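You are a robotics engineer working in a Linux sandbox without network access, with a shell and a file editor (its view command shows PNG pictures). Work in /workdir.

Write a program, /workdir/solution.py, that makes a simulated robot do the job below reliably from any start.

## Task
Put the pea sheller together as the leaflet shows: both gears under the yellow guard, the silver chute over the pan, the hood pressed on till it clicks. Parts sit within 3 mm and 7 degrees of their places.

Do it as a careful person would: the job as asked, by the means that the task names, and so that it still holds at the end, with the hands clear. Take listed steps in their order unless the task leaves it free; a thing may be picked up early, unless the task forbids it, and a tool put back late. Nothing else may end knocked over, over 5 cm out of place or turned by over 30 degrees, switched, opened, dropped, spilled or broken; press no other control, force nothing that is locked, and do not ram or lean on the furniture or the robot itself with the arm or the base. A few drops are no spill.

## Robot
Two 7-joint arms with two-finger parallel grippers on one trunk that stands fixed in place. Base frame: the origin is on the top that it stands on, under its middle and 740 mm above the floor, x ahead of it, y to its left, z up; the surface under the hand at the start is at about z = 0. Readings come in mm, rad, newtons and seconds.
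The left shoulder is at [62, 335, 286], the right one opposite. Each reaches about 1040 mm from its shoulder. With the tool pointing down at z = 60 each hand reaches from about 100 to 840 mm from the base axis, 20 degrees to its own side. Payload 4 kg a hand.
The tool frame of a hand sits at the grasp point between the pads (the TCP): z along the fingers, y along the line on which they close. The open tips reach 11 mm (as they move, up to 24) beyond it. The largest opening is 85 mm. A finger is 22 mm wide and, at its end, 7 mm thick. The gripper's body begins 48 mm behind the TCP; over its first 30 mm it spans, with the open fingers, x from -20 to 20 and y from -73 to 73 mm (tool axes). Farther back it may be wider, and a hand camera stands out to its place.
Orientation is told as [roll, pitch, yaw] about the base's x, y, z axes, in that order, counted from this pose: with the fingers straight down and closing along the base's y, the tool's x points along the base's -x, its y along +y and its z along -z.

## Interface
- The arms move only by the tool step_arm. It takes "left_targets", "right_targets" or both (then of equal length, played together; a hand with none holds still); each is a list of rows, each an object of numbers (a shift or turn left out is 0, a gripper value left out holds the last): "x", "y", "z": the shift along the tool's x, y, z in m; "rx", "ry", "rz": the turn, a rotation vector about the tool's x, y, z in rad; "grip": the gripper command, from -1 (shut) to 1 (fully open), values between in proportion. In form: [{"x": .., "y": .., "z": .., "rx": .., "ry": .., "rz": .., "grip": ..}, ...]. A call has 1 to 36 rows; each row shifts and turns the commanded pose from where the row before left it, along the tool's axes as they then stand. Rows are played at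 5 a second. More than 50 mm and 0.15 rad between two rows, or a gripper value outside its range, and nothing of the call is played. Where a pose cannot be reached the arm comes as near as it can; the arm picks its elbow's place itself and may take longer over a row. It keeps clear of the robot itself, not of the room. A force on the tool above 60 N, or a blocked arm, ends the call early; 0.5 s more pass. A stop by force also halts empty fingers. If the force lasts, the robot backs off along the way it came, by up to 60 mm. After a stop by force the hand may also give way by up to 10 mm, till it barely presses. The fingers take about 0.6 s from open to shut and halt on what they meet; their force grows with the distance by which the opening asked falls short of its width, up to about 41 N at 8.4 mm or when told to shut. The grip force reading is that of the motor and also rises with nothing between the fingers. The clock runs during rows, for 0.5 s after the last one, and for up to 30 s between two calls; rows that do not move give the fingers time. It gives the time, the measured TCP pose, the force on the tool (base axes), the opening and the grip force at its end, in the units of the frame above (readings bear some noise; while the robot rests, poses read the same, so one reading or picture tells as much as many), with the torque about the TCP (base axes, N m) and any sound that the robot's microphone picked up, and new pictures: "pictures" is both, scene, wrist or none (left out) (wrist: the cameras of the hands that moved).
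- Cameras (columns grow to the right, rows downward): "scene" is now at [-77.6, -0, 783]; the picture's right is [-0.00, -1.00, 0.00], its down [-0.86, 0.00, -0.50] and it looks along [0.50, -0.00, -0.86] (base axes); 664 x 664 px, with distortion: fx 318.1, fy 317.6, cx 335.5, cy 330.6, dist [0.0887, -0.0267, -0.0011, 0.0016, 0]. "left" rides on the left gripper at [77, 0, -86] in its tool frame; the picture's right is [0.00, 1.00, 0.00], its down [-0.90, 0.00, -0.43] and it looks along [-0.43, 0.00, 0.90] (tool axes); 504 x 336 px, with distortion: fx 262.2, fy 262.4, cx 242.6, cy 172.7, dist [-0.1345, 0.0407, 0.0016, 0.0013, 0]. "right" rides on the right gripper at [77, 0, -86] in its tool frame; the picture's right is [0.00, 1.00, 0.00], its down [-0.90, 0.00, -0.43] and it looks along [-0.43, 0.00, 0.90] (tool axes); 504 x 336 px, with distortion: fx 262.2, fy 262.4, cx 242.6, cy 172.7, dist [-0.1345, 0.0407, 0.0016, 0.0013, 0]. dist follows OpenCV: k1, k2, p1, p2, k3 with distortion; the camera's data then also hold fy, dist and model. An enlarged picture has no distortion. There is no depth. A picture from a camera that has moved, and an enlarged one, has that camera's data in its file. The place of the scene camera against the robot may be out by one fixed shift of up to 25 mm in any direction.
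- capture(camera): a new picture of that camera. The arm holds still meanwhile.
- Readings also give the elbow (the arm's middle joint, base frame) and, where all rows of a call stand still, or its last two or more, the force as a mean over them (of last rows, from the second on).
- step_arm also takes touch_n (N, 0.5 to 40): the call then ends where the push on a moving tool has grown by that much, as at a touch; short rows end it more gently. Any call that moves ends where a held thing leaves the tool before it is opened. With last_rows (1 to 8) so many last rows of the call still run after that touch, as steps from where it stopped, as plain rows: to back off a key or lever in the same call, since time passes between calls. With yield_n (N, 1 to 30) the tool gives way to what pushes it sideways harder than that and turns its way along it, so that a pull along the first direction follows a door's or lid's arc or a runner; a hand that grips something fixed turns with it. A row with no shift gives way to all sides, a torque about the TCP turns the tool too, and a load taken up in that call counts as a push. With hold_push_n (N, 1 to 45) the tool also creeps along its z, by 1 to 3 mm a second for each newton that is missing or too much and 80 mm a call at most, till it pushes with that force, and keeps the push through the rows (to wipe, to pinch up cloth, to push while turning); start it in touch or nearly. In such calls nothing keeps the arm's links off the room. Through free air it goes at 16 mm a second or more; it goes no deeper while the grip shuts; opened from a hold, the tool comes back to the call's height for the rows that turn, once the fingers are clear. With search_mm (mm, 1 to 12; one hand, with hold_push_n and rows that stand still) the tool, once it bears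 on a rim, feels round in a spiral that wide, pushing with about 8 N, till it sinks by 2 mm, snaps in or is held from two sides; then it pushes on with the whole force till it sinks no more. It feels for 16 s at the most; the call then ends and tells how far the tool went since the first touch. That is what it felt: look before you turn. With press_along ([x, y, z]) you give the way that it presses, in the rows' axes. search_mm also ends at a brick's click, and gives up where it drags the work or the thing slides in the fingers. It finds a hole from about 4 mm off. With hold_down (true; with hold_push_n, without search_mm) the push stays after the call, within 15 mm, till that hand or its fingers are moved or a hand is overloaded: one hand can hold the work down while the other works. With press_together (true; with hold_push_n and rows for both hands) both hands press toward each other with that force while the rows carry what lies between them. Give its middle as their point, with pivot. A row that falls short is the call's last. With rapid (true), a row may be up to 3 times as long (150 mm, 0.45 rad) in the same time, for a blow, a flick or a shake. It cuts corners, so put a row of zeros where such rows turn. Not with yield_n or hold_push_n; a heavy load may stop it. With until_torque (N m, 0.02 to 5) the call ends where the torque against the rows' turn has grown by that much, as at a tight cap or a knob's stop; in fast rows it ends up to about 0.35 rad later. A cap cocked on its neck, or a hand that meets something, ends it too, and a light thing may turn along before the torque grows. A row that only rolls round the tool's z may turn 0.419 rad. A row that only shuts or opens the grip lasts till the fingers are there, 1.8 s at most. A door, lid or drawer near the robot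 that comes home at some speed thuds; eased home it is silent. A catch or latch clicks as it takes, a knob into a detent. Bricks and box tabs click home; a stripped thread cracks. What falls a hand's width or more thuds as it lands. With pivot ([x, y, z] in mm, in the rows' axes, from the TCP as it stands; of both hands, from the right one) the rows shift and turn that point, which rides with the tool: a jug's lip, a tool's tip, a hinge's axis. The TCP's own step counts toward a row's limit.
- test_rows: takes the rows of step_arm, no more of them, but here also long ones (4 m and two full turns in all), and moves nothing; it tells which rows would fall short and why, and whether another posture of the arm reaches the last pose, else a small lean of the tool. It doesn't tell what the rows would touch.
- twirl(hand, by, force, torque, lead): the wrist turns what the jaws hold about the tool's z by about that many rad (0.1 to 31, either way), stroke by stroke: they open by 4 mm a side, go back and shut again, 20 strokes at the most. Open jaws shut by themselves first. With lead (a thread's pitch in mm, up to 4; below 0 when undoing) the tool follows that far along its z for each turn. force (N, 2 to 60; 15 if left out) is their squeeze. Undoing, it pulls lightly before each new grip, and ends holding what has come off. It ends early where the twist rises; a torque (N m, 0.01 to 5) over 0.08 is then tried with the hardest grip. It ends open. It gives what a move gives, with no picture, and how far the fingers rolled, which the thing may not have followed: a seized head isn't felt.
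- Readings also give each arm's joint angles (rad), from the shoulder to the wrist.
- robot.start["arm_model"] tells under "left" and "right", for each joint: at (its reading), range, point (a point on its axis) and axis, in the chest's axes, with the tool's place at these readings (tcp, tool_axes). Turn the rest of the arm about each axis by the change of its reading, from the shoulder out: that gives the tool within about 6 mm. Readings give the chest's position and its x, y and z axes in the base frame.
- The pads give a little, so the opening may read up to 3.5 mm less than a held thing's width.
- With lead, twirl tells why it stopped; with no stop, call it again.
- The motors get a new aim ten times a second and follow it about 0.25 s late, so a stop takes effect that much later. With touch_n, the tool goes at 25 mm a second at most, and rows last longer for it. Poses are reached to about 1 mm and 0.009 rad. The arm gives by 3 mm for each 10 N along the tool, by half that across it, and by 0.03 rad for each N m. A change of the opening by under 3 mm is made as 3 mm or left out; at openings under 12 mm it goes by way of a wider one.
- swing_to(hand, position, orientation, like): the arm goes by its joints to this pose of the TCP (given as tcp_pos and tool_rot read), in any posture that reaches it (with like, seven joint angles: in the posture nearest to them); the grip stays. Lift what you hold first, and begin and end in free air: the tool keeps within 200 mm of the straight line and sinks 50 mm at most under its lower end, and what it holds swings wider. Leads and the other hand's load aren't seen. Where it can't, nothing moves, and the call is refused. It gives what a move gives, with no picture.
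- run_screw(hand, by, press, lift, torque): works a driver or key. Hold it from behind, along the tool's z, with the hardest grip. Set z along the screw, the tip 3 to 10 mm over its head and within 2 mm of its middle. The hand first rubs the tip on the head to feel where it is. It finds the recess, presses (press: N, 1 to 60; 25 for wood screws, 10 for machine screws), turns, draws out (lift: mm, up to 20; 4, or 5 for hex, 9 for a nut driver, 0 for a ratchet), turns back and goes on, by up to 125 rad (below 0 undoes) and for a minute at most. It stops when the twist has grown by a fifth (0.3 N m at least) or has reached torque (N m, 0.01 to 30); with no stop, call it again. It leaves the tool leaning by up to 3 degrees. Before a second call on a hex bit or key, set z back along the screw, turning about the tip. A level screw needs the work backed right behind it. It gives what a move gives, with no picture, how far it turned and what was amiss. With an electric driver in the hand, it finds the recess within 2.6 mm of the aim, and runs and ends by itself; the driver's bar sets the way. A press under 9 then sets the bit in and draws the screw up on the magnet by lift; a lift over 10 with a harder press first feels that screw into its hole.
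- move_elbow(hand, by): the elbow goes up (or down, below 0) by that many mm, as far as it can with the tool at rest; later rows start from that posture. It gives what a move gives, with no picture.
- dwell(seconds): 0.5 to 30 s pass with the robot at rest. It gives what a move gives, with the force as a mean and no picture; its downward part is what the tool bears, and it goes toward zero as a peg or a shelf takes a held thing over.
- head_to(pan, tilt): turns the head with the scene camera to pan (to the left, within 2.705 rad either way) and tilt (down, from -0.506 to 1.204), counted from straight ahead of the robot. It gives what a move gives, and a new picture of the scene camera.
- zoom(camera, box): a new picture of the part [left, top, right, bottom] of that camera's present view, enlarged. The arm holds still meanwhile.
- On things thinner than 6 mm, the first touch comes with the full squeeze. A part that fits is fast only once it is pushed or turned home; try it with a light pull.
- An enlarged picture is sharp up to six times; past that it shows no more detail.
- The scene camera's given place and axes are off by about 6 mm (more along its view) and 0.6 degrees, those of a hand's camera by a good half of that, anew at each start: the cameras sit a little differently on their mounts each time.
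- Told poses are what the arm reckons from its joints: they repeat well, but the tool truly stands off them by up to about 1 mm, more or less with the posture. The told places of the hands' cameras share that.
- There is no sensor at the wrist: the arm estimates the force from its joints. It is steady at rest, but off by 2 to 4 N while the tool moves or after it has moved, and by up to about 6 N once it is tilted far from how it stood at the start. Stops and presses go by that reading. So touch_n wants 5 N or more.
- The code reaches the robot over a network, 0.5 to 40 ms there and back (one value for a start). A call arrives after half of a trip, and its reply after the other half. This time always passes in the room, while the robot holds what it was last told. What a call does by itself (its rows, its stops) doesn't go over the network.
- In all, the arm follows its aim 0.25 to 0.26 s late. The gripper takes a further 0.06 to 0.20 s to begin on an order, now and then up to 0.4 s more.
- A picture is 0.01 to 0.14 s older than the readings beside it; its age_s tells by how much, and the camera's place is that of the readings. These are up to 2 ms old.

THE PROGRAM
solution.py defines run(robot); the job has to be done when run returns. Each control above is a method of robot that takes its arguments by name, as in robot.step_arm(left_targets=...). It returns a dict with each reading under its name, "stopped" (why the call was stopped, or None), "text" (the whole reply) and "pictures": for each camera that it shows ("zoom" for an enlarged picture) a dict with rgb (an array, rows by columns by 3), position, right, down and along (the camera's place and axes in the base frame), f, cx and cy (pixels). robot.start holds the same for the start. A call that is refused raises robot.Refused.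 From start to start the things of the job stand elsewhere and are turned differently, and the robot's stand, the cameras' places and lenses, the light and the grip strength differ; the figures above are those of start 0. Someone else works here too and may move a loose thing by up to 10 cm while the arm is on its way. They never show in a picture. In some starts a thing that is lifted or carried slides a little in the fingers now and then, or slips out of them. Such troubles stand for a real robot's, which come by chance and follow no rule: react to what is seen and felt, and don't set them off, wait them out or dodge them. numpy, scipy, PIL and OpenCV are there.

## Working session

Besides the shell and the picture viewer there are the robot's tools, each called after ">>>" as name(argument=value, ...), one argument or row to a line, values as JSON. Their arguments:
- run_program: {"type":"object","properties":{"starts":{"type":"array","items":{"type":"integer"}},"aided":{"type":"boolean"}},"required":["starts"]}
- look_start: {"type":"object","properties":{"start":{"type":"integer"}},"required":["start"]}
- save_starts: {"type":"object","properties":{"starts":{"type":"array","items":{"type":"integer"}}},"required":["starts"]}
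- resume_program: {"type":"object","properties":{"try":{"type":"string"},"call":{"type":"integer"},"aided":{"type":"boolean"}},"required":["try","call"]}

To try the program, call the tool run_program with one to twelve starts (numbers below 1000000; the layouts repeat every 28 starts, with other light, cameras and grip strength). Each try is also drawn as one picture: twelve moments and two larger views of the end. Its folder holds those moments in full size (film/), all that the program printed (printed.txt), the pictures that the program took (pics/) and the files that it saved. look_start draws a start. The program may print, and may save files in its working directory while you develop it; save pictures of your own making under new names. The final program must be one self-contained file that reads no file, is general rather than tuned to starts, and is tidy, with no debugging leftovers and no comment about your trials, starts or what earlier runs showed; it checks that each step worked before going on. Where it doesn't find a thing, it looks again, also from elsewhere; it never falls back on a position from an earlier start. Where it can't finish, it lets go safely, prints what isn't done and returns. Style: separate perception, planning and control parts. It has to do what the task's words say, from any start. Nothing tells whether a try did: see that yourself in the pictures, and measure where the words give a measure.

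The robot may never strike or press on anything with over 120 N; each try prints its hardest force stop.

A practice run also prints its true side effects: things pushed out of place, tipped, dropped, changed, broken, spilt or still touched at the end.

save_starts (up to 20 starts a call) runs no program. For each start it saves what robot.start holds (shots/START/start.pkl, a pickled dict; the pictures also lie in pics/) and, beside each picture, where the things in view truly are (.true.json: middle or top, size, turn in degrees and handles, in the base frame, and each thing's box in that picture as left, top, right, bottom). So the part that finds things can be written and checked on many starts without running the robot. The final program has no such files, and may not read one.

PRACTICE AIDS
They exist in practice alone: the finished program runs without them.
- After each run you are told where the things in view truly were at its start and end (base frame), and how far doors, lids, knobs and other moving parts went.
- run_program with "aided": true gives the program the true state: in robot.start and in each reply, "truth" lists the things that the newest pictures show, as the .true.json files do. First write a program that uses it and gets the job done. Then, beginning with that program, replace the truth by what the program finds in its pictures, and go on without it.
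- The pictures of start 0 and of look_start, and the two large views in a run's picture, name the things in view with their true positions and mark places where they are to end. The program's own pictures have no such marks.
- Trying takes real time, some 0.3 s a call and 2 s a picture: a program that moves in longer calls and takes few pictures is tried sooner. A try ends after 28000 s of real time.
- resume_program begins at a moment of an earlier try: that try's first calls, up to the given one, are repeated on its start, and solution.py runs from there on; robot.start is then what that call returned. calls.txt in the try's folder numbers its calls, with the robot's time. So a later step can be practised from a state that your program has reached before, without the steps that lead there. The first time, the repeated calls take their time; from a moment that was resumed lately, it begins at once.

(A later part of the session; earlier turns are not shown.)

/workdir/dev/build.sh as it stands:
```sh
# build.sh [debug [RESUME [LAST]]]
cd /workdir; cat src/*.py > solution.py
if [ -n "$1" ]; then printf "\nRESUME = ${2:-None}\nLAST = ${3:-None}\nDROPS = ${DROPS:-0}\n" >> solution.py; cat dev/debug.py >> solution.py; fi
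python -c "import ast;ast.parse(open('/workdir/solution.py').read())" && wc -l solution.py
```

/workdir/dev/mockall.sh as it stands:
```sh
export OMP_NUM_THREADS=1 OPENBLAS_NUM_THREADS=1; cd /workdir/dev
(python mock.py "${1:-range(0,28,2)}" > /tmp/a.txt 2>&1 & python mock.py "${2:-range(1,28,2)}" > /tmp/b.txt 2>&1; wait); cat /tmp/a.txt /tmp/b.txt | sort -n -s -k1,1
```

```bash
cd /workdir; sh dev/build.sh; sh dev/mockall.sh
```

```text
2527 solution.py
0 sim 468 cpu 28 calls 191 tests 66 sw 12 pea p:r0 bronz:r0 bronz:l0 crank:r12 nylon:l0 nylon:l0 plain:r29*33/0 plain:l0 press:l0 press:r11 hull :r0 feed :l0 gear :l0 hood:l44*44/0 hood:l0 |
1 sim 420 cpu 14 calls 167 tests 58 sw 10 pea p:l0 bronz:r0 bronz:r0 crank:r5 nylon:r0 nylon:r0 plain:r11 press:l0 press:l0 hull :r0 feed :l0 gear :r0 hood:r33p1 |
2 sim 429 cpu 7 calls 167 tests 59 sw 11 pea p:l0 bronz:r0 bronz:r0 crank:r12 nylon:r0 nylon:l0 plain:r0 press:l0 press:l0 hull :l0 feed :r0 gear :r0 hood:l33 |
3 sim 466 cpu 12 calls 189 tests 66 sw 12 pea p:r0 bronz:r0 bronz:l0 crank:r22*22/0 crank:r12 nylon:l0 nylon:l0 plain:l33*33/0 plain:l0 press:l0 press:r0 hull :r0 feed :l0 gear :r0 hood:l33p2 |
4 sim 427 cpu 13 calls 186 tests 64 sw 10 pea p:r0 bronz:r0 bronz:r0*0/0p1 bronz:r0 crank:r22*22/0 crank:r5 nylon:r0 nylon:l0 plain:r0 press:l0 press:r0 hull :l0 feed :l0 gear :l0 hood:l33 |
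5 sim 463 cpu 32 calls 191 tests 68 sw 14 pea p:r0 bronz:r0 bronz:l0 crank:r22*22/0 crank:r5 nylon:l0 nylon:l0 plain:l11 press:r0 press:l0 hull :r0 feed :r0 gear :l0 hood:r44*44/0 hood:l0 |
6 sim 438 cpu 16 calls 178 tests 62 sw 11 pea p:r0 bronz:r0 bronz:l11 crank:r12 nylon:l0 nylon:l0 plain:r0*0/0p1 plain:r0 press:r0 press:r0 hull :r0 feed :l0 gear :l0 hood:r0 |
7 sim 390 cpu 9 calls 164 tests 57 sw 9 pea p:r0 bronz:r0 bronz:r0 crank:l12 nylon:r0 nylon:r0 plain:r3 press:l0 press:l0 hull :l0 feed :r0 gear :r0 hood:r0 |
8 sim 467 cpu 12 calls 181 tests 63 sw 12 pea p:r0 bronz:r0 bronz:l0 crank:r22*22/0 crank:r5 nylon:l0 nylon:l0 plain:l11 press:r0 press:r0 hull :r0 feed :l0 gear :r11 hood:l33s0.4 |
9 sim 455 cpu 13 calls 182 tests 66 sw 15 pea p:r22 bronz:l0 bronz:r0 crank:r12 nylon:l0 nylon:r0 plain:l11 press:r0 press:r0 hull :l0 feed :l0 gear :r0 hood:l44*44/0s0.2 hood:r0 |
10 sim 476 cpu 22 calls 191 tests 67 sw 13 pea p:r0 bronz:l0 bronz:r0 crank:r5 nylon:r0 nylon:l11*11/0p1 nylon:r0 plain:l0 press:l0 press:l0 hull :r0 feed :r0 gear :l0 hood:r55*55/0p1 hood:r0 |
11 sim 422 cpu 11 calls 169 tests 61 sw 13 pea p:l0 bronz:r0 bronz:l0 crank:r12 nylon:l0 nylon:l0 plain:l0 press:r0 press:l0 hull :r0 feed :r0 gear :l0 hood:l33s0.2 |
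12 sim 492 cpu 41 calls 193 tests 68 sw 12 pea p:r0 bronz:r0 bronz:l0 crank:r12 nylon:r0 nylon:l0 plain:r44*44/0p1 plain:r0 press:l0 press:l0 hull :r0 feed :l0 gear :l11*11/0 gear :l0 hood:l0 |
13 sim 396 cpu 8 calls 165 tests 58 sw 10 pea p:r0 bronz:l0 bronz:r0 crank:r12 nylon:r0 nylon:l0 plain:l11 press:l0 press:l11 hull :l0 feed :l0 gear :r0 hood:l33 |
14 sim 413 cpu 7 calls 166 tests 58 sw 10 pea p:r0 bronz:r0 bronz:l0 crank:r12 nylon:r0 nylon:l0 plain:l11 press:l0 press:l0 hull :l0 feed :r0 gear :l0 hood:l33p1 |
15 sim 452 cpu 15 calls 187 tests 65 sw 11 pea p:r0 bronz:r0 bronz:r0 crank:r22*22/0 crank:r5 nylon:l0 nylon:r0 plain:l22*22/0 plain:l0 press:r0 press:l0 hull :r0 feed :r0 gear :r0 hood:r33p2 |
16 sim 471 cpu 12 calls 199 tests 67 sw 10 pea p:r0 bronz:r0 bronz:r11 crank:r22*22/0 crank:r5 nylon:r0 nylon:r0*0/0p1 nylon:r0 plain:l44*44/0 plain:r0 press:r0 press:l0 hull :l0 feed :l0 gear :r0 hood:l0 |
17 sim 421 cpu 13 calls 175 tests 60 sw 9 pea p:l33p2 bronz:l0 bronz:r0 crank:r33*33/0 crank:r5 nylon:r0 nylon:l0 plain:r0 press:r0 press:r0 hull :r0 feed :l0 gear :l0 hood:l0 |
18 sim 443 cpu 9 calls 178 tests 65 sw 14 pea p:r0 bronz:l0 bronz:l0 crank:r12 nylon:l0 nylon:l11 plain:r44*44/0 plain:r0 press:l0 press:r0 hull :r0 feed :l0 gear :r0 hood:l22s0.2 |
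19 sim 483 cpu 13 calls 201 tests 69 sw 12 pea p:r0 bronz:r0 bronz:l0 crank:r22*22/0 crank:r5 nylon:r0 nylon:l0 plain:r33*33/0 plain:r0 press:r0 press:l22*22/0p1 press:r0 hull :r0 feed :r0 gear :l0 hood:l0 |
20 sim 432 cpu 13 calls 178 tests 63 sw 12 pea p:l0 bronz:l0 bronz:r0 crank:l44*44/0s0.2 crank:r5 nylon:r0 nylon:l0 plain:l0 press:r0 press:r11 hull :r0 feed :r0 gear :l0 hood:r0 |
21 sim 435 cpu 16 calls 176 tests 62 sw 11 pea p:l11 bronz:r0 bronz:r0 crank:r12 nylon:r0 nylon:r0 plain:l0 press:l0 press:l11 hull :r0 feed :l0 gear :r0 hood:l44*44/0s0.4 hood:l0 |
22 sim 399 cpu 7 calls 166 tests 58 sw 10 pea p:r0 bronz:l0 bronz:r0 crank:r12 nylon:l0 nylon:r0 plain:r0 press:l0 press:l0 hull :l0 feed :l0 gear :l0 hood:l33s0.2 |
23 sim 443 cpu 16 calls 179 tests 61 sw 10 pea p:r0 bronz:r0 bronz:l0 crank:r22*22/0 crank:r5 nylon:l0 nylon:l0 plain:l0 press:r0 press:l0 hull :l0 feed :l0 gear :l11 hood:l33 |
24 sim 455 cpu 8 calls 188 tests 66 sw 12 pea p:r33p2 bronz:r0 bronz:l0 crank:r22*22/0 crank:r5 nylon:l0 nylon:l0 plain:l44*44/0s0.4 plain:r0 press:l0 press:l0 hull :r0 feed :l0 gear :l0 hood:l0 |
25 sim 416 cpu 7 calls 167 tests 60 sw 12 pea p:r0 bronz:l0 bronz:l0 crank:r12 nylon:r0 nylon:r0 plain:r0 press:r0 press:l0 hull :r0 feed :l0 gear :r0 hood:l33 |
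26 sim 466 cpu 14 calls 189 tests 65 sw 11 pea p:r0 bronz:r0 bronz:r0 crank:r22*22/0 crank:r5 nylon:l0 nylon:l0 plain:r44*44/0 plain:l0 press:r0 press:l0 hull :l0 feed :r0 gear :r0 hood:r0 |
27 sim 429 cpu 8 calls 178 tests 62 sw 11 pea p:l0 bronz:r0 bronz:l0 crank:r22*22/0 crank:r12 nylon:r0 nylon:r0 plain:r0 press:r0 press:l0 hull :r0 feed :r0 gear :l11 hood:l22 |
```

```bash
cd /workdir; cat src/40_planning.py | sed -n 1,330p
```

```text
# =============================================================================================
# Planning: the arms' geometry, grasps and routes
# =============================================================================================

HANDS = ('left', 'right')
TOOL_DOWN = np.diag([-1., 1., -1.])
LIMB_RADIUS = 48.0


@functools.cache
def draw_limb(length):
    angles = np.arange(8) * np.pi / 4
    return Shape([Prism(2, np.c_[np.cos(angles), np.sin(angles)] * (LIMB_RADIUS + 3), -40, length + 40)], 40)


class Chain:
    """The joints of one arm, from the robot's own model of it."""

    def __init__(self, model, chest):
        self.zero, self.limits = np.array(model['at']), np.array(model['range'])
        self.points, self.axes = apply(chest, model['point']), unit(np.array(model['axis']) @ chest[:3, :3].T)
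        self.tool = chest @ pose(model['tcp'], Rotation.from_matrix(np.transpose(model['tool_axes'])).as_matrix())
        self.cross = np.array([np.cross(np.eye(3), axis) for axis in self.axes])
        self.shoulder = np.r_[self.points[0, :2], self.points[1, 2]]
        self.side = np.sign(self.shoulder[1])
        self.wrist = apply(inverse(self.tool), self.points[5])
        self.span = np.linalg.norm(np.diff(self.points[[1, 3, 5]], axis=0), axis=1).sum()
        self._postures = {}

    def forward(self, joints):
        """The tool's pose, and a point and the direction of each joint's axis."""
        angles = (joints - self.zero)[:, None, None]
        links = np.tile(np.eye(4), (7, 1, 1))
        links[:, :3, :3] += np.sin(angles) * self.cross + (1 - np.cos(angles)) * self.cross @ self.cross
        links[:, :3, 3] = self.points - np.einsum('nij,nj->ni', links[:, :3, :3], self.points)
        for k in range(1, 7):
            links[k] = links[k - 1] @ links[k]
        points = np.einsum('nij,nj->ni', links[:, :3, :3], self.points) + links[:, :3, 3]
        return links[6] @ self.tool, points, np.einsum('nij,nj->ni', links[:, :3, :3], self.axes)

    def follow(self, joints, goal):
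        """The joints after a short move to a pose, made with the least motion as the robot makes it;
        None if the pose is out of reach that way."""
        for _ in range(25):
            tool, points, axes = self.forward(joints)
            error = np.r_[(goal[:3, 3] - tool[:3, 3]) / 1000, cv2.Rodrigues(goal[:3, :3] @ tool[:3, :3].T)[0][:, 0]]
            if np.abs(error).max() < 5e-4:
                return joints
            jacobian = np.vstack([np.cross(axes, tool[:3, 3] - points).T / 1000, axes.T])
            for _ in range(2):
                step = jacobian.T @ np.linalg.solve(jacobian @ jacobian.T + 2e-5 * np.eye(6), error)
                stopped = np.where(step > 0, joints >= self.limits[:, 1], joints <= self.limits[:, 0])
                if not stopped.any():
                    break
                jacobian[:, stopped] = 0
            joints = np.clip(joints + step * min(1, .12 / np.abs(step).max()), *self.limits.T)
        return None

    def bearing(self, point):
        """The angle from straight ahead at which a point lies from the shoulder, toward the other arm."""
        return -self.side * np.arctan2(*(point - self.shoulder)[1::-1])

    def posture(self, tool):
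        """Joints, elbow up, that hold the hand at about a pose, however it is rolled; None if there are none."""
        key = (*np.round(tool[:3, 3] / 15), *np.round(tool[:3, 2] * 12))
        if key not in self._postures:
            plain = np.array([self.bearing(apply(tool, self.wrist)), .6, 0, 1.5, 0, 1, 0])
            axes = self.forward(plain)[0][:3, :3]
            self._postures[key] = self.follow(plain, pose(tool[:3, 3], rotation_between(axes[:, 2], tool[:3, 2]) @ axes))
        return self._postures[key]

    def roll_after(self, joints, spin, goal):
        """About where the last joint stands once the hand has gone to a goal, spinning so far about the upright."""
        swing = self.bearing(apply(goal, self.wrist)) - self.bearing(self.skeleton(joints)[3])
        return joints[6] - swing - self.side * spin

    def slack(self, joints):
        """How far the joint that is nearest to its end still is from it."""
        return np.min(np.abs(joints[:, None] - self.limits))

    def skeleton(self, joints):
        """Foot, shoulder, elbow, wrist and the back of the hand."""
        tool, points, _ = self.forward(joints)
        return np.array([self.shoulder * (1, 1, 0), self.shoulder, points[3], points[5], apply(tool, -180 * Z)])

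    def bodies(self, joints, width, blur):
        """The whole arm with its hand."""
        bones = self.skeleton(joints)
        limbs = [Body(draw_limb(round(np.linalg.norm(b - a), -1)), pose(a, rotation_between(Z, unit(b - a))), blur)
                 for a, b in zip(bones, bones[1:])]
        return limbs + [Body(draw_hand(round(width)), self.forward(joints)[0], blur)]


def thing_at(kind, at):
    return Thing(kind.shape, at, kind=kind)


def footprint(body):
    """The corners of the patch of table that a body covers."""
    corners = apply(body.pose, body.shape.verts)[:, :2]
    return list(corners[ConvexHull(corners).vertices])


def ringed(points, radius):
    return [point[:2] + radius * way[:2] for point in points for way in (X, -X, Y, -Y)]


def depth_within(sides, points):
    """How far the points lie inside a convex outline on the table."""
    return -np.max(points[:, :2] @ sides[:, :2].T + sides[:, 2], axis=1)


class Bench:
    """What is known of the table and of the things on it."""

    def __init__(self, arms):
        self.frame = None
        self.loose, self.seated = [], []
        self.ground = []        # the corners of the frame and of the places from which parts were taken
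        self.taken = []         # those parts, as they lay
        self._feet = [arm.chain.shoulder[:2] for arm in arms] + [np.array([-30, 0])]
        self._air = [point for arm in arms for point in (*arm.chain.skeleton(arm.joints)[:, :2],
                                                         *ringed(arm.chain.skeleton(arm.ready), 20))]
        self._outlines = {}

    def outlines(self):
        """The outline of what is known to be table, and that of the space which is known to be free of walls."""
        key = (len(self.ground), *self.loose)
        if key not in self._outlines:
            used = self.ground + [corner for thing in self.loose if thing.kind is not LEAFLET
                                  for corner in footprint(thing)]
            table = self._feet + used + [leaflet.centre[:2] for leaflet in self.known(LEAFLET)]
            air = self._air + ringed(used, 50) + ringed(table, 20)
            self._outlines = {key: (ConvexHull(table).equations, ConvexHull(air).equations)}
        return self._outlines[key]

    def within_table(self, points):
        return depth_within(self.outlines()[0], points)

    def overhang(self, points):
        return -depth_within(self.outlines()[1], points).min()

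    def bodies(self, but=None):
        return [body for body in (self.frame, *self.loose, *self.seated) if body not in (None, but)]

    def add(self, kind, at):
        self.loose.append(thing_at(kind, at))

    def take(self, thing):
        self.loose.remove(thing)
        self.taken.append(thing)
        self.ground += footprint(thing)

    def known(self, kind):
        return [thing for thing in self.loose if thing.kind is kind]

    def missing(self, kind):
        return kind.count - sum(thing.kind is kind for thing in self.loose + self.seated)

    def seat(self, step):
        return self.frame.pose @ pose(step.seat)

    def sitter(self, step):
        """The thing in a step's seat, or None."""
        return next((thing for thing in self.seated if gap_between(thing.pose, self.seat(step)) < 1), None)

    def unseat(self, step, at):
        self.seated.remove(self.sitter(step))
        self.add(step.kind, at)

    def on_board(self, points):
        local, board = apply(inverse(self.frame.pose), points), FRAME.shape
        return np.all((local[..., :2] > board.lo[:2]) & (local[..., :2] < board.hi[:2]), axis=-1)


@dataclass(eq=False)
class Grasp:
    pinch: Pinch
    closing: np.ndarray     # the tool's pose in the part's axes as the jaws begin to close
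    held: np.ndarray        # the same once the part has turned square with the pads
    cost: float


@dataclass(eq=False)
class Laying:
    """A way to lay a held part down."""
    down: np.ndarray        # the side on which it comes to rest
    rest: np.ndarray        # its pose then
    release: np.ndarray     # its pose when it is let go, from which it may tip over into the other
    cost: float

    def moved(self, by):
        return replace(self, rest=by @ self.rest, release=by @ self.release)


@dataclass(eq=False)
class Load:
    kind: Kind
    grip: np.ndarray        # the part's pose in the tool's axes
    width: float


@dataclass(eq=False)
class Transfer:
    """How to bring a thing to its seat or, where that can't be done at once, to a better place on the table."""
    arm: object
    thing: Thing
    grasp: Grasp
    opening: float
    path: list              # from where the hand is to where it looks at the thing
    lift: list              # the shifts by which it is raised from where it lies
    target: np.ndarray      # its pose when it is let go
    laying: Laying          # None if that is in its seat


def lean_of(tool):
    return np.arccos(np.clip(-tool[2, 2], -1, 1))


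def awkwardness(lean):
    """A cost for a hand that leans; from an eighth of a turn on, the arm can do so in few places."""
    return 1.2 * abs(lean) + 12 * max(0, abs(lean) - .75) ** 2


def height_of(tool, width):
    """How high above the table the hand's lowest point is."""
    return tool[2, 3] + np.min(draw_hand(round(width)).verts @ tool[2, :3])


def manner_of(grasp):
    """How the hand is turned against the part, roughly."""
    return tuple(np.round(grasp.closing[:3, :3], 1).flat)


def either_way(amounts):
    return dict.fromkeys(sign * amount for amount in amounts for sign in SIDES)


def bites(kind, pinch, held):
    """Whether both pads get enough of a part."""
    x, y, z = apply(inverse(held), kind.shape.skin).T
    covered = (np.abs(x) < 11) & (z < tip_reach(pinch.width) - .5)
    least = 18 / (2 * kind.shape.step) ** 2
    return all(np.sum(covered & (side * y > pinch.width / 2 - 2)) > least for side in SIDES)


@functools.cache
def grasps_of(kind, down):
    """All grasps of a part that lies with that side down, the easiest first."""
    down, grasps = np.array(down), []
    floor = np.max(kind.shape.verts @ down)
    for pinch in kind.pinches:
        cant = abs(pinch.axis @ down)
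        if cant > .85:
            continue
        point = np.array(pinch.point, float)
        sink = unit(down - pinch.axis * (pinch.axis @ down))
        depths = list(dict.fromkeys(min(depth, floor - point @ down - 3.2) for depth in pinch.depths))
        for side, tilt, depth, slide in itertools.product(SIDES, np.radians(np.arange(-66, 67, 11)), depths,
                                                          either_way(pinch.slides)):
            across = side * pinch.axis
            ahead = np.cross(across, sink)
            along = sink * np.cos(tilt) + ahead * np.sin(tilt)
            tips = sink * (depth - 11 * abs(np.sin(tilt))) + ahead * (slide + 7 * np.sin(tilt))
            tips = point + (along * depth if pinch.radial else tips)
            held = pose(tips - along * tip_reach(pinch.width), np.c_[np.cross(across, along), across, along])
            cost = pinch.cost + 2 * cant + awkwardness(tilt) + .35 * depths.index(depth) + .3 * np.sqrt(abs(slide))
            if height_of(kind.resting(down, 0, 0, 0) @ held, pinch.width) > 1.5 and bites(kind, pinch, held):
                grasps += [Grasp(pinch, turned_about(held, point, down * skew), held, cost + 3 * abs(skew))
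                           for skew in either_way(pinch.skews)]
    return sorted(grasps, key=lambda grasp: grasp.cost)


def layings(kind, held, width, most_fall):
    """The ways to lay down a part that is held so, with its middle over the origin. Where the hand would have to
    lean far the part may be let go tilted, and where the hand can't get low enough it falls a little."""
    for down, rest in kind.rests:
        lean, way = lean_of(rest @ held), unit((rest @ held)[:3, 2] * (1, 1, 0))
        releases = [rest]
        if .8 < lean < 2 and len(kind.downs) > 2:
            edge, limit = kind.tipping(rest, way)
            releases.append(turned_about(rest, edge, np.cross(Z, way) * np.clip(limit - .35, 0, lean - .5)))
        for release in releases:
            tool, tilt = release @ held, angle_between(rest, release)
            fall = max(0, 2 - height_of(tool, width))
            if lean_of(tool) < 1.2 and fall < most_fall:
                cost = awkwardness(lean_of(tool)) + 2 * abs(tool[2, 1]) + 2.5 * tilt + .3 * fall
                yield Laying(down, rest, shifted(release, Z * fall), cost - 8 * kind.readiness(down))


@functools.cache
def layings_after(kind, down, grasp):
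    """The ways to lay a part down again after a grasp, with the same side down or with a readier one."""
    return [laying for laying in layings(kind, grasp.held, grasp.pinch.width, 3.5)
            if laying.down @ down > .99 or kind.readiness(laying.down) > kind.readiness(np.array(down)) + .3]


@functools.cache
def handiest(kind, down):
    """The few grasps, each with the hand turned differently, that best help a part on."""
    moves = sorted(((grasp.cost + laying.cost, grasp) for grasp in grasps_of(kind, down)
                    for laying in layings_after(kind, down, grasp)), key=lambda move: move[0])
    best = {}
    for cost, grasp in moves:
        if cost < moves[0][0] + 1:
            best.setdefault(manner_of(grasp), grasp)
    return list(best.values())[:4]


def spin_between(a, b):
    """The turn about the upright that takes one pose nearest to the other."""
    change = b[:3, :3] @ a[:3, :3].T
    return np.arctan2(change[1, 0] - change[0, 1], change[0, 0] + change[1, 1])


def backed(tool, distance):
    return tool @ pose(-distance * Z)


def between(start, goal, longest, widest=.14):
    """Poses along the straight way to the goal, no more than so far and so wide apart."""
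    count = int(np.ceil(max(1, gap_between(start, goal) / longest, angle_between(start, goal) / widest)))
    return [part_way(start, goal, share) for share in np.arange(1, count + 1) / count]


def crossing(corners, start, goal, spin):
    """Waypoints along a line through the corners, on which the tool spins about the upright as it tilts."""
    tilt = rotvec_of(start[:3, :3].T @ turn(-Z * spin) @ goal[:3, :3])
```

```bash
cd /workdir; cat src/40_planning.py | sed -n 331,660p
```

```text
    lengths = np.cumsum(np.r_[0, np.linalg.norm(np.diff(corners, axis=0), axis=1) + 1])
    knots = lengths / lengths[-1]
    count = max(1, int(np.ceil((abs(spin) + np.linalg.norm(tilt)) / .8)))
    return [pose([np.interp(share, knots, column) for column in np.transpose(corners)],
                 turn(Z * spin * share) @ start[:3, :3] @ turn(tilt * share))
            for share in np.unique(np.round(np.r_[knots, np.arange(count) / count], 3))]


@functools.cache
def feelers(shape, most):
    """Points that stand for a shape in tests for collisions."""
    return np.vstack([shape.verts, thinned(shape.points, most), thinned(shape.skin, most)])


def hand_points(width, load, most):
    points = feelers(draw_hand(round(width)), most)
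    return np.vstack([points, apply(load.grip, feelers(load.kind.shape, most))]) if load else points


LOOK_BACK = 90.0        # how far short of a grasp the hand stops to look
ELBOW_ROOM = 130.0      # from how far off a neighbour may be in the way of a grasp
HOVER = 14.0            # how far above the mouth of its seat a part is looked at


class Planner:
    """Finds grasps and routes that keep clear of all that is known. 'confirm' asks the robot about a path."""

    def __init__(self, arms, bench, confirm):
        self.arms, self.bench, self.confirm = arms, bench, confirm
        self.leeway = 3         # how far a limb may stand out of the space that is known to be free of walls

    def obstacles(self, arm, but=None, parked=True):
        """All that an arm has to keep clear of, with the other arm parked or where it now is."""
        other, = (other for other in self.arms if other is not arm)
        return self.bench.bodies(but) + (other.parked if parked else other.bodies()) + [Body(HEAD_POST, np.eye(4))]

    @staticmethod
    def hand_clearance(tool, width, obstacles, load=None, most=1500):
        points = apply(tool, hand_points(width, load, most))
        lo, hi = points.min(0), points.max(0)
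        return min([lo[2], 20.0] + [body.clearance(points) for body in obstacles if body.near(lo - 20, hi + 20)])

    def limbs_clear(self, arm, joints, obstacles):
        bones = arm.chain.skeleton(joints)[1:]
        balls = np.vstack([np.linspace(a, b, 8) for a, b in zip(bones, bones[1:])])[2:]
        lo, hi = balls.min(0) - 80, balls.max(0) + 80
        overhang = self.bench.overhang(bones)
        inside = overhang < self.leeway or overhang < self.bench.overhang(arm.chain.skeleton(arm.joints)[1:]) + 2
        return inside and lo[2] > -15 and all(body.clearance(balls, LIMB_RADIUS) > 8
                                              for body in obstacles if body.near(lo, hi))

    def can_hold(self, arm, tool, obstacles):
        """Whether the arm, elbow up, has room to hold its hand at a pose."""
        joints = arm.chain.posture(tool)
        return joints is not None and self.limbs_clear(arm, joints, obstacles)

    def trace(self, arm, joints, waypoints, obstacles, width=None, load=None, margin=0.0):
        """The joints after a path, or None if it is out of reach or blocked. Without a width the hand isn't tested."""
        for start, goal in zip(waypoints, waypoints[1:]):
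            for tool in between(start, goal, 30, .15):
                slack, joints = arm.chain.slack(joints), arm.chain.follow(joints, tool)
                if joints is None or arm.chain.slack(joints) < .03 < slack or not self.limbs_clear(arm, joints, obstacles):
                    return None
                if width is not None and self.hand_clearance(tool, width, obstacles + [arm.foot], load, 150) < margin:
                    return None
        return joints

    def routes(self, arm, joints, start, goal, obstacles, width, load=None):
        """Ways through free air, each with the joints at its end: up, across and down, the lowest first."""
        if gap_between(start, goal) < 45 and angle_between(start, goal) < .5:
            end = self.trace(arm, joints, [start, goal], obstacles, width, None, 1)
            if end is not None:
                yield [goal], end
        hang = max(-np.min(hand_points(width, load, 150) @ tool[2, :3]) for tool in (start, goal))
        spin = spin_between(start, goal)
        spins = sorted((spin, spin - np.copysign(2 * np.pi, spin)),
                       key=lambda turning: abs(arm.chain.roll_after(joints, turning, goal)) // 2.8 + abs(turning) / 7)
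        for turning, detour, height in itertools.product(spins, (False, True), (105, 172, 290, 45)):
            if abs(arm.chain.roll_after(joints, turning, goal)) > 3.9:
                continue
            up, over = (shifted(tool, Z * max(0, height + hang - tool[2, 3])) for tool in (start, goal))
            hub = np.r_[350, .3 * arm.chain.shoulder[1], max(up[2, 3], over[2, 3])]
            across = crossing([up[:3, 3]] + [hub] * detour + [over[:3, 3]], start, goal, turning)
            end = self.trace(arm, joints, [start, up], obstacles)
            if end is not None:
                end = self.trace(arm, end, across, obstacles, width, load, 15)
            if end is not None:
                end = self.trace(arm, end, [over, goal], obstacles, width, load, 2)
            if end is not None and np.all(np.abs(end[::2]) < arm.chain.limits[::2, 1] - .15):
                yield across + [goal], end

    def route(self, arm, goal):
        """A way from where the hand is to a pose, or None."""
        obstacles = self.obstacles(arm, parked=False)
        for path, _ in self.routes(arm, arm.joints, arm.tool, goal, obstacles, arm.width, arm.load):
            if self.confirm(arm, path):
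                return path
        return None

    def way_back(self, arm):
        """A way to the porch that begins by going back along the hand's trail, raised clear of things; or None."""
        obstacles, path, joints = self.obstacles(arm, parked=False), [arm.tool], arm.joints
        for past in arm.trail[::-1][:20]:
            for raised in (shifted(past, Z * rise) for rise in (0, 30, 70, 130)):
                end = self.trace(arm, joints, [path[-1], raised], obstacles, arm.width, arm.load, 8)
                if end is not None:
                    path, joints = path + [raised], end
                    for onward, _ in self.routes(arm, joints, raised, arm.porch, obstacles, arm.width, arm.load):
                        if self.confirm(arm, path[1:] + onward):
                            return path[1:] + onward
                    break
        return None

    def way_out(self, arm):
        """A straight way to where the joints can swing freely back to their usual posture, or None."""
        obstacles = self.obstacles(arm, parked=False)
        for rise, share in itertools.product((220, 140, 70, 0), (0, .3)):
            up = shifted(arm.tool, Z * rise)
            path = [up, shifted(up, (arm.home - up)[:3, 3] * share)]
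            joints = self.trace(arm, arm.joints, [arm.tool] + path, obstacles)
            if joints is not None and self.confirm(arm, path) and all(
                    self.limbs_clear(arm, posture, obstacles)
                    and self.hand_clearance(arm.chain.forward(posture)[0], arm.width, obstacles, arm.load, 150) > 15
                    for posture in np.linspace(joints, arm.ready, 25)):
                return path
        return None

    def way_home(self, arm):
        """A way to where the joints can swing home that takes no more leeway than it must, or None."""
        usual, path = self.leeway, None
        for self.leeway in (usual, 12, 30, 70):
            path = path or self.route(arm, arm.porch) or self.way_out(arm) or self.way_back(arm)
        self.leeway = usual
        return path

    @staticmethod
    def strain(arm, tool):
        """A cost for a pose that rises toward the ends of the arm's reach."""
        reach = np.linalg.norm(apply(tool, arm.chain.wrist) - arm.chain.shoulder)
        if not 258 < reach < arm.chain.span - 8:
            return np.inf
        return reach / 1500 + max(0, 310 - reach) / 100 + max(0, reach - arm.chain.span + 50) / 40

    def opening_for(self, arm, thing, grasp):
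        """How wide to open for a grasp, or None if there is no room for it."""
        obstacles = self.obstacles(arm, thing)
        tool, width = thing.pose @ grasp.closing, grasp.pinch.width
        if not self.can_hold(arm, tool, obstacles):
            return None
        obstacles.append(arm.foot)
        askew = angle_between(grasp.closing, grasp.held)
        if self.hand_clearance(tool, width, obstacles) < 1.5:
            return None
        if askew > .05:
            squared = apply(tool @ inverse(grasp.held), feelers(thing.shape, 150))
            if min(body.clearance(squared) for body in obstacles) < 2:
                return None
        for spare, margin in ((22, 2.5), (14, 2.5), (8, 1.5)):
            opening = min(85, width + spare + 40 * askew)
            ways = (tool, backed(tool, 25), backed(tool, 55), shifted(tool, 30 * Z), shifted(tool, 70 * Z))
            if (self.hand_clearance(tool, opening, [thing]) > 1.5
                    and all(self.hand_clearance(at, opening, obstacles) > margin for at in ways)):
                return opening
        return None

    def picks(self, things):
        """All grasps of these things that are within reach, with their costs."""
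        for thing in things:
            down, thing.pose = thing.kind.down_of(thing.pose)
            for grasp, arm in itertools.product(grasps_of(thing.kind, tuple(down)), self.arms):
                tool = thing.pose @ grasp.closing
                cost = grasp.cost + self.strain(arm, tool) + .08 * abs(spin_between(arm.tool, tool))
                if cost < np.inf:
                    at_hand = gap_between(arm.tool, backed(tool, LOOK_BACK)) < 30
                    yield cost - .4 * at_hand, arm, thing, grasp

    def seat_poses(self, step):
        return [self.bench.seat(step) @ way for way in step.turns]

    def can_seat(self, arm, step, target, held, width, margin=1.9):
        """Whether the hand has room to set a part at its seat and to let go of it."""
        tool = shifted(target @ held, Z * step.drop)
        obstacles = [self.bench.frame, *self.bench.seated]
        return (self.strain(arm, tool) < np.inf
                and all(self.hand_clearance(shifted(tool, Z * up), width + spare, obstacles) > margin
                        for up, spare in ((0, 0), (0, 8), (12, 8), (30, 8))))

    def lift(self, tool, load, obstacles):
        """Shifts that raise a load clear: straight up or, from under an overhang, sideways first; or None."""
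        def clearance(shift):
            return self.hand_clearance(shifted(tool, shift), load.width, obstacles, load, 300)
        least = min(1, clearance(5 * Z)) - 1
        for reach, angle in [(0, 0), *itertools.product((15, 35), np.arange(8) * np.pi / 4)]:
            aside = turn(Z * angle) @ (reach, 0, 5)
            if all(clearance(aside + Z * rise) > least + reach / 15 for rise in (0, 20, 40, 65, 90)):
                return [5 * Z, aside] * bool(reach) + [aside + 20 * Z]
        return None

    def carry(self, arm, thing, grasp, opening, target, hover, laying=None):
        """A transfer by this grasp, if the arm can make all of it."""
        tool, load = thing.pose @ grasp.closing, Load(thing.kind, inverse(grasp.held), grasp.pinch.width)
        end, others = target @ grasp.held, self.obstacles(arm, thing)
        lift = self.can_hold(arm, end, others) and self.lift(tool, load, others)
        if not lift:
            return None
        look, lifted, above = backed(tool, LOOK_BACK), shifted(tool, lift[-1]), shifted(end, Z * hover)
        for path, joints in itertools.islice(self.routes(arm, arm.joints, arm.tool, look, others + [thing], opening), 2):
            joints = self.trace(arm, joints, [look, tool, lifted], others)
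            if joints is None:
                continue
            for onward, last in itertools.islice(self.routes(arm, joints, lifted, above, others, load.width, load), 2):
                if (self.trace(arm, last, [above, end], others) is not None
                        and self.confirm(arm, path + [tool] + onward + [end])):
                    return Transfer(arm, thing, grasp, opening, path, lift, target, laying)
        return None

    def first_of(self, options, attempt):
        """What 'attempt' makes of the cheapest option that has room at both ends. An option is a cost, an arm, a
        thing, a grasp and an aim; after one has failed, those that only hold the part a little differently are left."""
        opening_for, failed = functools.cache(self.opening_for), set()
        for _, arm, thing, grasp, aim in sorted(options, key=lambda option: option[0]):
            manner = (arm, thing, id(getattr(aim, 'rest', aim)), manner_of(grasp))
            opening = manner not in failed and opening_for(arm, thing, grasp)
            transfer = opening and attempt(arm, thing, grasp, opening, aim)
            if transfer:
                return transfer
            if opening and transfer is None:
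                failed.add(manner)
        return None

    def direct(self, step, picks):
        """A transfer straight into the frame."""
        def attempt(arm, thing, grasp, opening, target):
            return (self.can_seat(arm, step, target, grasp.held, grasp.pinch.width)
                    and self.carry(arm, thing, grasp, opening, target, step.mouth + HOVER - step.seat[2]))
        options = []
        for (cost, arm, thing, grasp), target in itertools.product(picks, self.seat_poses(step)):
            tool = target @ grasp.held
            if lean_of(tool) < step.lean:
                cost += lean_of(tool) + self.strain(arm, tool) + .08 * abs(spin_between(thing.pose @ grasp.held, tool))
                options += [(cost, arm, thing, grasp, target)] * int(cost < np.inf)
        return self.first_of(options, attempt)

    def can_take(self, kind, down, at, obstacles):
        """Whether a part that lies at a pose has plenty of room for one of its handiest grasps."""
        tools = [(at @ grasp.held, min(85, grasp.pinch.width + 30)) for grasp in handiest(kind, tuple(down))]
        return any(self.hand_clearance(shifted(tool, 6 * Z), width, obstacles, most=150) > 7
                   and any(self.strain(arm, tool) < .6 and self.can_hold(arm, tool, [self.bench.frame])
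                           for arm in self.arms) for tool, width in tools)

    def spots(self, arm, load, laying, near, but=None, away_from=None):
        """That way to lay a load down, moved to each free place on the table where the hand can do so and the part
        can be taken again, unlike any where it has lain before. The roomy places come first."""
        kind, held, width = load.kind, inverse(load.grip), min(85, load.width + 20)
        grid = np.stack(np.meshgrid(np.arange(140, 720, 35), np.arange(-600, 500, 35)), axis=-1).reshape(-1, 2)
        reach = np.min([np.linalg.norm(grid - other.chain.shoulder[:2], axis=1) for other in self.arms], axis=0)
        grid = grid[(self.bench.within_table(grid) > 15) & (reach > 270) & (reach < 650)]
        if away_from:
            grid = grid[np.linalg.norm(grid - away_from.centre[:2], axis=1) > ELBOW_ROOM + kind.shape.radius]
        others = self.obstacles(arm, but)
        obstacles = others + [arm.foot]
        former = [thing.pose for thing in self.bench.taken + [but] if thing and thing.kind is kind]
        for room, (x, y) in itertools.product((18, 6), grid[np.argsort(np.linalg.norm(grid - near[:2, 3], axis=1))]):
            if min(body.clearance(np.array([(x, y, 10.)]), 18) for body in obstacles) < room:
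                continue
            spots = [laying.moved(planar(x, y, yaw)) for yaw in np.arange(12) * np.pi / 6]
            for spot in sorted(spots, key=lambda spot: angle_between(spot.release @ held, near)):
                points, tool = apply(spot.rest, feelers(kind.shape, 150)), spot.release @ held
                if (self.strain(arm, tool) < .6 and self.bench.within_table(points).min() > room - 18
                        and all(gap_between(spot.rest, at) > 60 or angle_between(spot.rest, at) > .7 for at in former)
                        and self.can_hold(arm, tool, others)
                        and min(body.clearance(points) for body in obstacles) > room
                        and self.hand_clearance(backed(tool, 30), width, obstacles, most=150) > room / 2
                        and self.hand_clearance(shifted(tool, 4 * Z), width, obstacles, most=150) > 3
                        and self.can_take(kind, spot.down, spot.rest, obstacles)):
                    yield spot

    def indirect(self, picks, away_from=None):
        """A transfer to a place on the table from which the part is easier to take, turned upright if it isn't."""
        def attempt(arm, thing, grasp, opening, laying):
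            load = Load(thing.kind, inverse(grasp.held), grasp.pinch.width)
            spots = self.spots(arm, load, laying, thing.pose @ grasp.closing, thing, away_from)
            transfers = (self.carry(arm, thing, grasp, opening, spot.release, 25, spot)
                         for spot in itertools.islice(spots, 0, 12, 3))
            return next(filter(None, transfers), None)
        options = []
        for thing, group in itertools.groupby(picks, lambda pick: pick[2]):
            down = tuple(thing.kind.down_of(thing.pose)[0])
            options += [(cost + laying.cost, arm, thing, grasp, laying) for cost, arm, _, grasp in group
                        for laying in layings_after(thing.kind, down, grasp)]
        return self.first_of(options, attempt)

    def way_down(self, arm):
        """A way for a hand to lay down what it holds, or None."""
        load = arm.load
        ways = layings(load.kind, inverse(load.grip), load.width, 20)
        for laying in sorted(ways, key=lambda laying: laying.cost):
            for spot in itertools.islice(self.spots(arm, load, laying, arm.tool), 0, 60, 3):
                if self.route(arm, shifted(spot.release @ inverse(load.grip), 25 * Z)):
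                    return spot
        return None

    def transfer(self, step, things):
        picks = list(self.picks(things))
        return self.direct(step, picks) or self.indirect(picks)

    def clearing(self, thing, neighbours):
        """A transfer that takes one of these neighbours away from a thing that is hemmed in, the nearest first."""
        points = apply(thing.pose, feelers(thing.shape, 150))
        for other in sorted(neighbours, key=lambda other: np.linalg.norm(points - other.centre, axis=1).min()):
            transfer = self.indirect(self.picks([other]), thing)
            if transfer:
                return transfer
        return None

    @staticmethod
    def lookouts(arm, target, distance, bearings):
        """Poses from which the hand's camera looks at a point, turned by these angles from its shoulder's line."""
        toward = np.arctan2(*(target - arm.chain.shoulder)[1::-1])
        for bearing, tilt in bearings:
            tool = pose(rotation=turn(Z * (toward + bearing * arm.chain.side)) @ TOOL_DOWN @ turn(Y * tilt))
            yield shifted(tool, target - apply(tool @ arm.mount, distance * Z))
```

```bash
cd /workdir; cat src/20_kit.py
```

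```text
# =============================================================================================
# The kit: drawings of the parts and of the hand, and the leaflet's steps
# =============================================================================================
# The frame's x runs from the gears to the crank and its y away from the pan; its origin is on
# the table between the cheeks. Each part is drawn as it sits in the frame.

SIDES = (-1, 1)
BOARD_TOP = 17.8
POST_TOP = 147.0
HALF_TURN = planar(0, 0, np.pi)


def rim(x, y, z, wall, chamfer, paint=None):
    """Four walls round the floor x by y, chamfered inside at the top."""
    def section(at, side):
        return [(at, z[0]), (at + side * wall, z[0]), (at + side * wall, z[1]),
                (at + side * chamfer, z[1]), (at, z[1] - 1.2 * chamfer)]
    return ([Prism(1, section(at, side), y[0] - wall, y[1] + wall, paint=paint) for at, side in zip(x, SIDES)]
            + [Prism(0, section(at, side), x[0] - wall, x[1] + wall, paint=paint) for at, side in zip(y, SIDES)])


def draw_frame():
    prisms = [box((-114, 114), (-124.2, 73.8), (0, 17.3)),
              *rim((-29.3, 29.3), (-112.6, -23.9), (17.3, 24), 3.75, 1.1),
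              box((-88.8, -52), (-27, 27), (63.7, 72), 'shade'),
              *rim((-84, -59.3), (-21.4, 21.4), (72, 80), 2.95, 1.25, 'shade')]
    post = [(11.1, 85.6), (21.9, 85.6), (21.9, 146.7), (13.5, 146.7), (11.1, 142.6)]
    pocket = [(29.1, 85.6), (37, 85.6), (37, 105.6), (31, 105.6), (29.1, 102.7)]
    stop = [(52, 79.4), (55.9, 79.4), (55.9, 101.5), (52.6, 101.5), (52, 100)]
    for s in SIDES:
        prisms.append(Prism(0, [(-46, 17.3), (46, 17.3), (37, 85.6), (-37, 85.6)], s * 40.1, s * 52, paint='shade'))
        for t in SIDES:
            prisms += [Prism(0, flipped(post, t), s * 40.1, s * 52, paint='shade'),
                       Prism(0, flipped(pocket, t), s * 40.1, s * 52, paint='shade'),
                       Prism(1, flipped(stop, s), t * 21.9, t * 35.9, paint='shade')]
    return Shape(prisms, 2.5, 'wood')


def draw_block(paint, height, groove_above, groove_below):
    cheek = [(9.54, 0), (10.64, 1.26), (10.64, height - 1.26), (9.54, height)]
    cheek += [(5.98, height), (4.45, height - 1.63)] if groove_above else [(4.45, height)]
    cheek += [(4.45, 1.63), (5.98, 0)] if groove_below else [(4.45, 0)]
    flange = [(6.48, 1.93), (7.7, 0), (9.44, 0), (9.44, height), (7.7, height), (6.48, height - 1.93)]
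    return Shape([box((-9.44, 9.44), (-4.45, 4.45), (4.46 * groove_below, height - 4.46 * groove_above))]
                 + [Prism(0, flipped(cheek, s), -9.44, 9.44) for s in SIDES]
                 + [Prism(1, flipped(flange, t), s * 9.54, s * 14.33) for s in SIDES for t in SIDES], 1, paint)


def draw_chute(paint, bar, floor, wall):
    return Shape([box((-51.4, 51.4), bar, (0, 17.6)), Prism(0, floor, -25.1, 25.1)]
                 + [Prism(0, wall, s * 25.1, s * 28) for s in SIDES], 2, paint)


def draw_roller(crank):
    prisms = [rod(12.9, -34, 34), rod(11.9, -76, -66.9, paint='silver'),
              rod(4, -66.9, 66.5 if crank else 59, paint='silver')]
    if crank:
        prisms += [box((66.5, 72.3), (-6, 6), (-59.2, 6.7), 'green'), rod(8.5, 73.6, 107.5, (0, -53.4), paint='shade')]
    return Shape(prisms, 2, 'red')


def draw_pan():
    def octagon(x, y, cut):
        half = [(-x, y - cut), (cut - x, y), (x - cut, y), (x, y - cut)]
        return np.vstack([half, flipped(half, -1, -1)])
    outer, inner = octagon(28.5, 43.6, 3), octagon(26.85, 41.95, 2)
    walls = [Prism(2, [outer[k - 1], outer[k], inner[k], inner[k - 1]], 1, 33.9) for k in range(8)]
    return Shape([Prism(2, inner, 0, 1.6), *walls], 2, 'white', filleted=True)


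def draw_guard():
    return Shape([box((-11.85, 11.85), (-20.85, 20.85), (72, 74.7)), box((-11.85, -9.15), (-20.85, 20.85), (0, 72))]
                 + [box((-9.15, 11.85), (s * 18.15, s * 20.85), (0, 72)) for s in SIDES],
                 1.5, 'yellow', shade=box((-10, 11), (-19, 19), (-1, 73)))


def draw_hood():
    skirt = [(23.55, 0), (26.1, 0), (26.1, 11), (22.2, 11), (22.2, 3)]
    tab = [(36, 1), (38.2, 1), (39.56, 4), (39.56, 11), (36, 11)]
    handle = [(-4.4, 15.45), (4.4, 15.45), (4.4, 29.3), (2.7, 31), (-2.7, 31), (-4.4, 29.3)]
    return Shape([box((-59, 59), (-26.2, 26.2), (11, 15.45)), Prism(0, handle, -20.25, 20.25)]
                 + [Prism(0, flipped(skirt, s), -57.2, 57.2) for s in SIDES]
                 + [Prism(1, flipped(tab, s), t * 15.2, t * 21.5) for s in SIDES for t in SIDES], 2, 'green')


def draw_rest():
    return Shape([box((-60, 60), (-24, 24), (0, 8))]
                 + [box((s * 42, s * 50), (-12, 12), (8, 27)) for s in SIDES], 2.5, 'wood')


def draw_leaflet():
    return Shape([Prism(0, [(-96.5, 0), (54.5, 261.5), (56, 260.5), (-95, 0)], -210, 210),
                  box((-210, 210), (-95, 96.5), (0, 1.5)),
                  Prism(0, [(96.5, 1.5), (-20, 1.5), (-20, 128), (22, 201)], -70, 70)], 8, 'white')


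@dataclass(eq=False)
class Pinch:
    """A way to hold a part between the pads. In each list the best choice comes first."""
    point: tuple            # the middle between the pads
    axis: np.ndarray        # the line on which they close
    width: float
    depths: tuple           # how far the tips may reach below the point
    slides: tuple = (0,)    # how far the pads may stand off it, either way
    skews: tuple = (0,)     # turns against the part, either way, that the closing jaws undo
    cost: float = 0.0
    radial: bool = False    # whether the tips point at the axis however the hand leans


@dataclass(eq=False)
class Kind:
    name: str
    shape: Shape
    count: int = 1
    pinches: tuple = ()
    twins: tuple = (np.eye(4),)     # turns that leave it looking the same
    downs: tuple = ()               # the directions in its own axes that can point down, the usual one first
    squeeze: float = 9.0            # how much narrower than the part the jaws are set

    def __post_init__(self):
        self.downs = self.downs or self._stable_downs()

    def _stable_downs(self):
        hull, middle = ConvexHull(self.shape.verts), self.shape.skin.mean(0)
        downs = [-Z]
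        for *normal, offset in hull.equations:
            normal = np.array(normal)
            if any(normal @ twin[:3, :3] @ down > .99 for down in downs for twin in self.twins):
                continue
            flat = rotation_between(normal, Z)[:2]
            foot = ConvexHull(self.shape.verts[np.abs(self.shape.verts @ normal + offset) < .2] @ flat.T)
            if np.max(foot.equations @ np.r_[flat @ middle, 1]) < -2:
                downs.append(normal)
        return tuple(downs)

    def resting(self, down, x, y, yaw, floor=0.0):
        """Its pose when it lies that side down with its middle over x, y."""
        rotation = turn(Z * yaw) @ rotation_between(down, -Z)
        middle = rotation @ self.shape.middle
        return pose((x - middle[0], y - middle[1], floor + np.max(self.shape.verts @ down)), rotation)

    def rests(self):
        """Each different way for it to lie with its middle over the origin: that side down, at that pose."""
        rests = [(down, self.resting(down, 0, 0, 0) @ twin) for twin in self.twins for down in self.downs]
        return [(down, at) for k, (down, at) in enumerate(rests)
                if all(at[2, :3] @ other[2, :3] < .99 for _, other in rests[:k])]

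    def tipping(self, rest, way):
        """The point about which it tips that way from a resting pose, and up to what angle it would fall back."""
        verts, middle = apply(rest, self.shape.verts), apply(rest, self.shape.skin.mean(0))
        foot = verts[verts[:, 2] < .2]
        sides = ConvexHull((foot - middle)[:, :2]).equations
        return foot[np.argmax(foot @ way)], np.arctan2(1, middle[2] * np.max(sides[:, :2] @ way[:2] / -sides[:, 2]))

    def readiness(self, down):
        """1 for a side down from which it can go into the frame as it lies, and less the more it has to be turned."""
        if self is CRANK:
            return 1.0
        rightable = any(abs(pinch.axis @ down) + abs(pinch.axis[2]) < .2 for pinch in self.pinches)
        return max(-twin[2, :3] @ down for twin in self.twins) - .5 * (bool(self.pinches) and not rightable)

    def lies_ready(self, at):
        return self.readiness(self.down_of(at)[0]) > .99

    def down_of(self, at):
        """The nearest of its resting directions to a pose, and the twin of the pose that lies so."""
        return max(((down, at @ twin) for down in self.downs for twin in self.twins),
                   key=lambda pair: -pair[1][2, :3] @ pair[0])


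@dataclass(eq=False)
class Thing(Body):
    kind: Kind = None


def block_kind(name, paint, height, groove_above, groove_below, depth):
    middle = (0, 0, height / 2)
    twins = [np.eye(4), HALF_TURN]
    if groove_above and groove_below:
        twins += [twin @ pose((0, 0, height), turn(X * np.pi)) for twin in twins]
    pinches = (Pinch(middle, X, 18.9, (depth, 7, 6.5 - height / 2), (0, 5, 11)),
               Pinch(middle, Y, 28.7, (7, 6.5 - height / 2), (0, 3.5, 8), cost=1.5))
    return Kind(name, draw_block(paint, height, groove_above, groove_below), 2, pinches, tuple(twins))


SKEWS = (0, .2, .4)
END_TO_END = Pinch((0, 0, 0), X, 68, (-5.5,), cost=2.5, radial=True)
QUARTER_ROLLS = tuple(pose(rotation=turn(X * k * np.pi / 2)) for k in range(4))

FRAME = Kind('frame', draw_frame(), downs=(-Z,))
LEAFLET = Kind('leaflet', draw_leaflet(), downs=(-Z,))
REST = Kind('roller rest', draw_rest(), twins=(np.eye(4), HALF_TURN), downs=(-Z,))
PAN = Kind('pea pan', draw_pan(), 1,
           (Pinch((0, 0, 22), X, 57, (8, 1), (0, 15, 30)), Pinch((0, 0, 17), Z, 33.9, (-14,), (0, 25), cost=2),
            *(Pinch((0, 42.8 * s, 22), Y, 1.7, (4,), cost=3) for s in SIDES),
            *(Pinch((27.7 * s, 0, 22), X, 1.7, (4,), cost=3) for s in SIDES)),
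           (np.eye(4), HALF_TURN), squeeze=5)
BRONZE = block_kind('bronze bearing', 'bronze', 14, True, False, 3.8)
NYLON = block_kind('nylon bearing', 'white', 27, True, True, -1.5)
PRESSURE = block_kind('pressure block', 'black', 19.9, False, True, .5)
CRANK = Kind('crank roller', draw_roller(True), 1,
             (Pinch((0, 0, 0), Z, 26, (8, 3), (0, 20), SKEWS[:2]), END_TO_END), downs=(unit(-Y - .082 * Z), unit(Y - .082 * Z)))
PLAIN = Kind('plain roller', draw_roller(False), 1,
             (Pinch((-8, 0, 0), Y, 26, (8, 3), (0, 16), SKEWS), END_TO_END), QUARTER_ROLLS, downs=(-Z,))
HULL = Kind('hull chute',
            draw_chute('red', (-31.45, -25.6), [(-31.45, 20.4), (-31.45, 17.6), (31.5, 0), (31.5, 3.2)],
                       [(-25.4, 0), (-25.4, 35.5), (31.5, 14.4), (31.5, 0)]),
            1, (Pinch((0, 0, 14), X, 56, (7, -5), (0, 12)),
                *(Pinch((43 * s, -28.5, 9), Y, 5.9, (5,), cost=3) for s in SIDES)))
FEED = Kind('feed chute',
            draw_chute('silver', (25.25, 31.2), [(31.2, 20.7), (31.2, 17.6), (-31.5, 28.8), (-31.5, 31.7)],
                       [(25.2, 0), (25.2, 35.7), (-31.5, 45.6), (-31.5, 30.8), (-16.7, 0)]),
            1, (Pinch((0, 0, 23), X, 56, (7, -3), (0, 12)),
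                *(Pinch((43 * s, 28.2, 9), Y, 5.9, (5,), cost=3) for s in SIDES)))
GUARD = Kind('gear guard', draw_guard(), 1,
             (Pinch((0, 0, 58), Y, 41.7, (7,), (0, 8)), Pinch((0, 0, 64), X, 23.7, (9,), (0, 10), cost=2)), squeeze=6)
HOOD = Kind('hood', draw_hood(), 1,
            (Pinch((0, 0, 23), Y, 10.1, (4.8,), (0, 10), SKEWS), Pinch((0, 0, 23), X, 44, (4.8,), cost=1.5),
             Pinch((0, 0, 8), Y, 52.4, (5,), (0, 35), cost=2.5),
             *(Pinch((35 * s, 22 * t, 7.7), Z, 15.45, (9,), cost=2.5) for s in SIDES for t in SIDES)),
            (np.eye(4), HALF_TURN), squeeze=12)
PARTS = (HOOD, CRANK, HULL, PLAIN, GUARD, BRONZE, PAN, FEED, NYLON, PRESSURE)


@dataclass(eq=False)
class Step:
    """One part to set into the frame, straight down."""
    kind: Kind
    seat: tuple             # where its origin ends, in the frame's axes
    mouth: float            # the height of its origin when it is just clear of all that it passes
    drop: float = 0.0       # how far above its seat it is let go, where the fingers can't follow it down
    lean: float = .3        # how far from upright the hand may be that sets it
    turns: tuple = ()       # the ways round that it may sit, if they aren't its twins

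    def __post_init__(self):
        self.turns = self.turns or self.kind.twins


STEPS = (
    Step(PAN, (0, -68.3, BOARD_TOP), 26, lean=1.),
    *(Step(BRONZE, (46 * s, 0, 86), POST_TOP) for s in SIDES),
    Step(CRANK, (0, 0, 99.5), POST_TOP + 4, turns=QUARTER_ROLLS[1::2]),
    *(Step(NYLON, (46 * s, 0, 100), POST_TOP) for s in SIDES),
    Step(PLAIN, (0, 0, 126.5), POST_TOP + 4),
    *(Step(PRESSURE, (46 * s, 0, 127), POST_TOP, drop=5) for s in SIDES),
    Step(HULL, (0, 54, 86), POST_TOP),
    Step(FEED, (0, -53.8, 86), POST_TOP),
    Step(GUARD, (-71.7, 0, 72), 140),
    Step(HOOD, (0, 0, 139.5), POST_TOP, lean=.6),
)


def tip_reach(width):
    """How far the fingertips reach past the TCP at an opening."""
    return min(24.0, np.sqrt(57.15 ** 2 - (width / 2 - 4.9) ** 2) - 32.04) if width > 10 else 24.0


@functools.cache
def draw_hand(width):
    """The gripper with its camera, in the tool's axes, at an opening in whole mm."""
    tip, half = tip_reach(width), width / 2
    knuckle = 61 + width / 7
    prisms = [box((-20, 20), (-24, 24), (-60, -48)), box((-30, 30), (-42, 42), (-85, -60)),
              rod(46, -185, -85, axis=2), box((-57, -37), (-16, 16), (-122, -85)),
              box((40, 100), (-15, 15), (-120, -82)), box((35, 82), (-45, 45), (-178, -130))]
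    finger = [(half, tip), (half + 6.5, tip), (half + 13, tip - 8), (half + 14, tip - 37), (half, tip - 37)]
    links = [(half + 3, tip - 37), (half + 24, tip - 37), (half + 30, tip - 45), (knuckle, -62), (knuckle, -76),
             (20, -76), (8, -55)]
    for s in SIDES:
        corners = flipped(links, s)
        prisms += [Prism(0, flipped(finger, s), -11, 11), Prism(0, corners[ConvexHull(corners).vertices], -20, 20)]
    return Shape(prisms, 5)


HEAD_POST = Shape([rod(52, 0, 45, axis=2), box((-38, 38), (-30, 30), (45, 92)), box((-95, 78), (-26, 26), (90, 114)),
                   Prism(1, [(-20, 112), (18, 112), (-108, 690), (-142, 690)], -18, 18)], 12)
```

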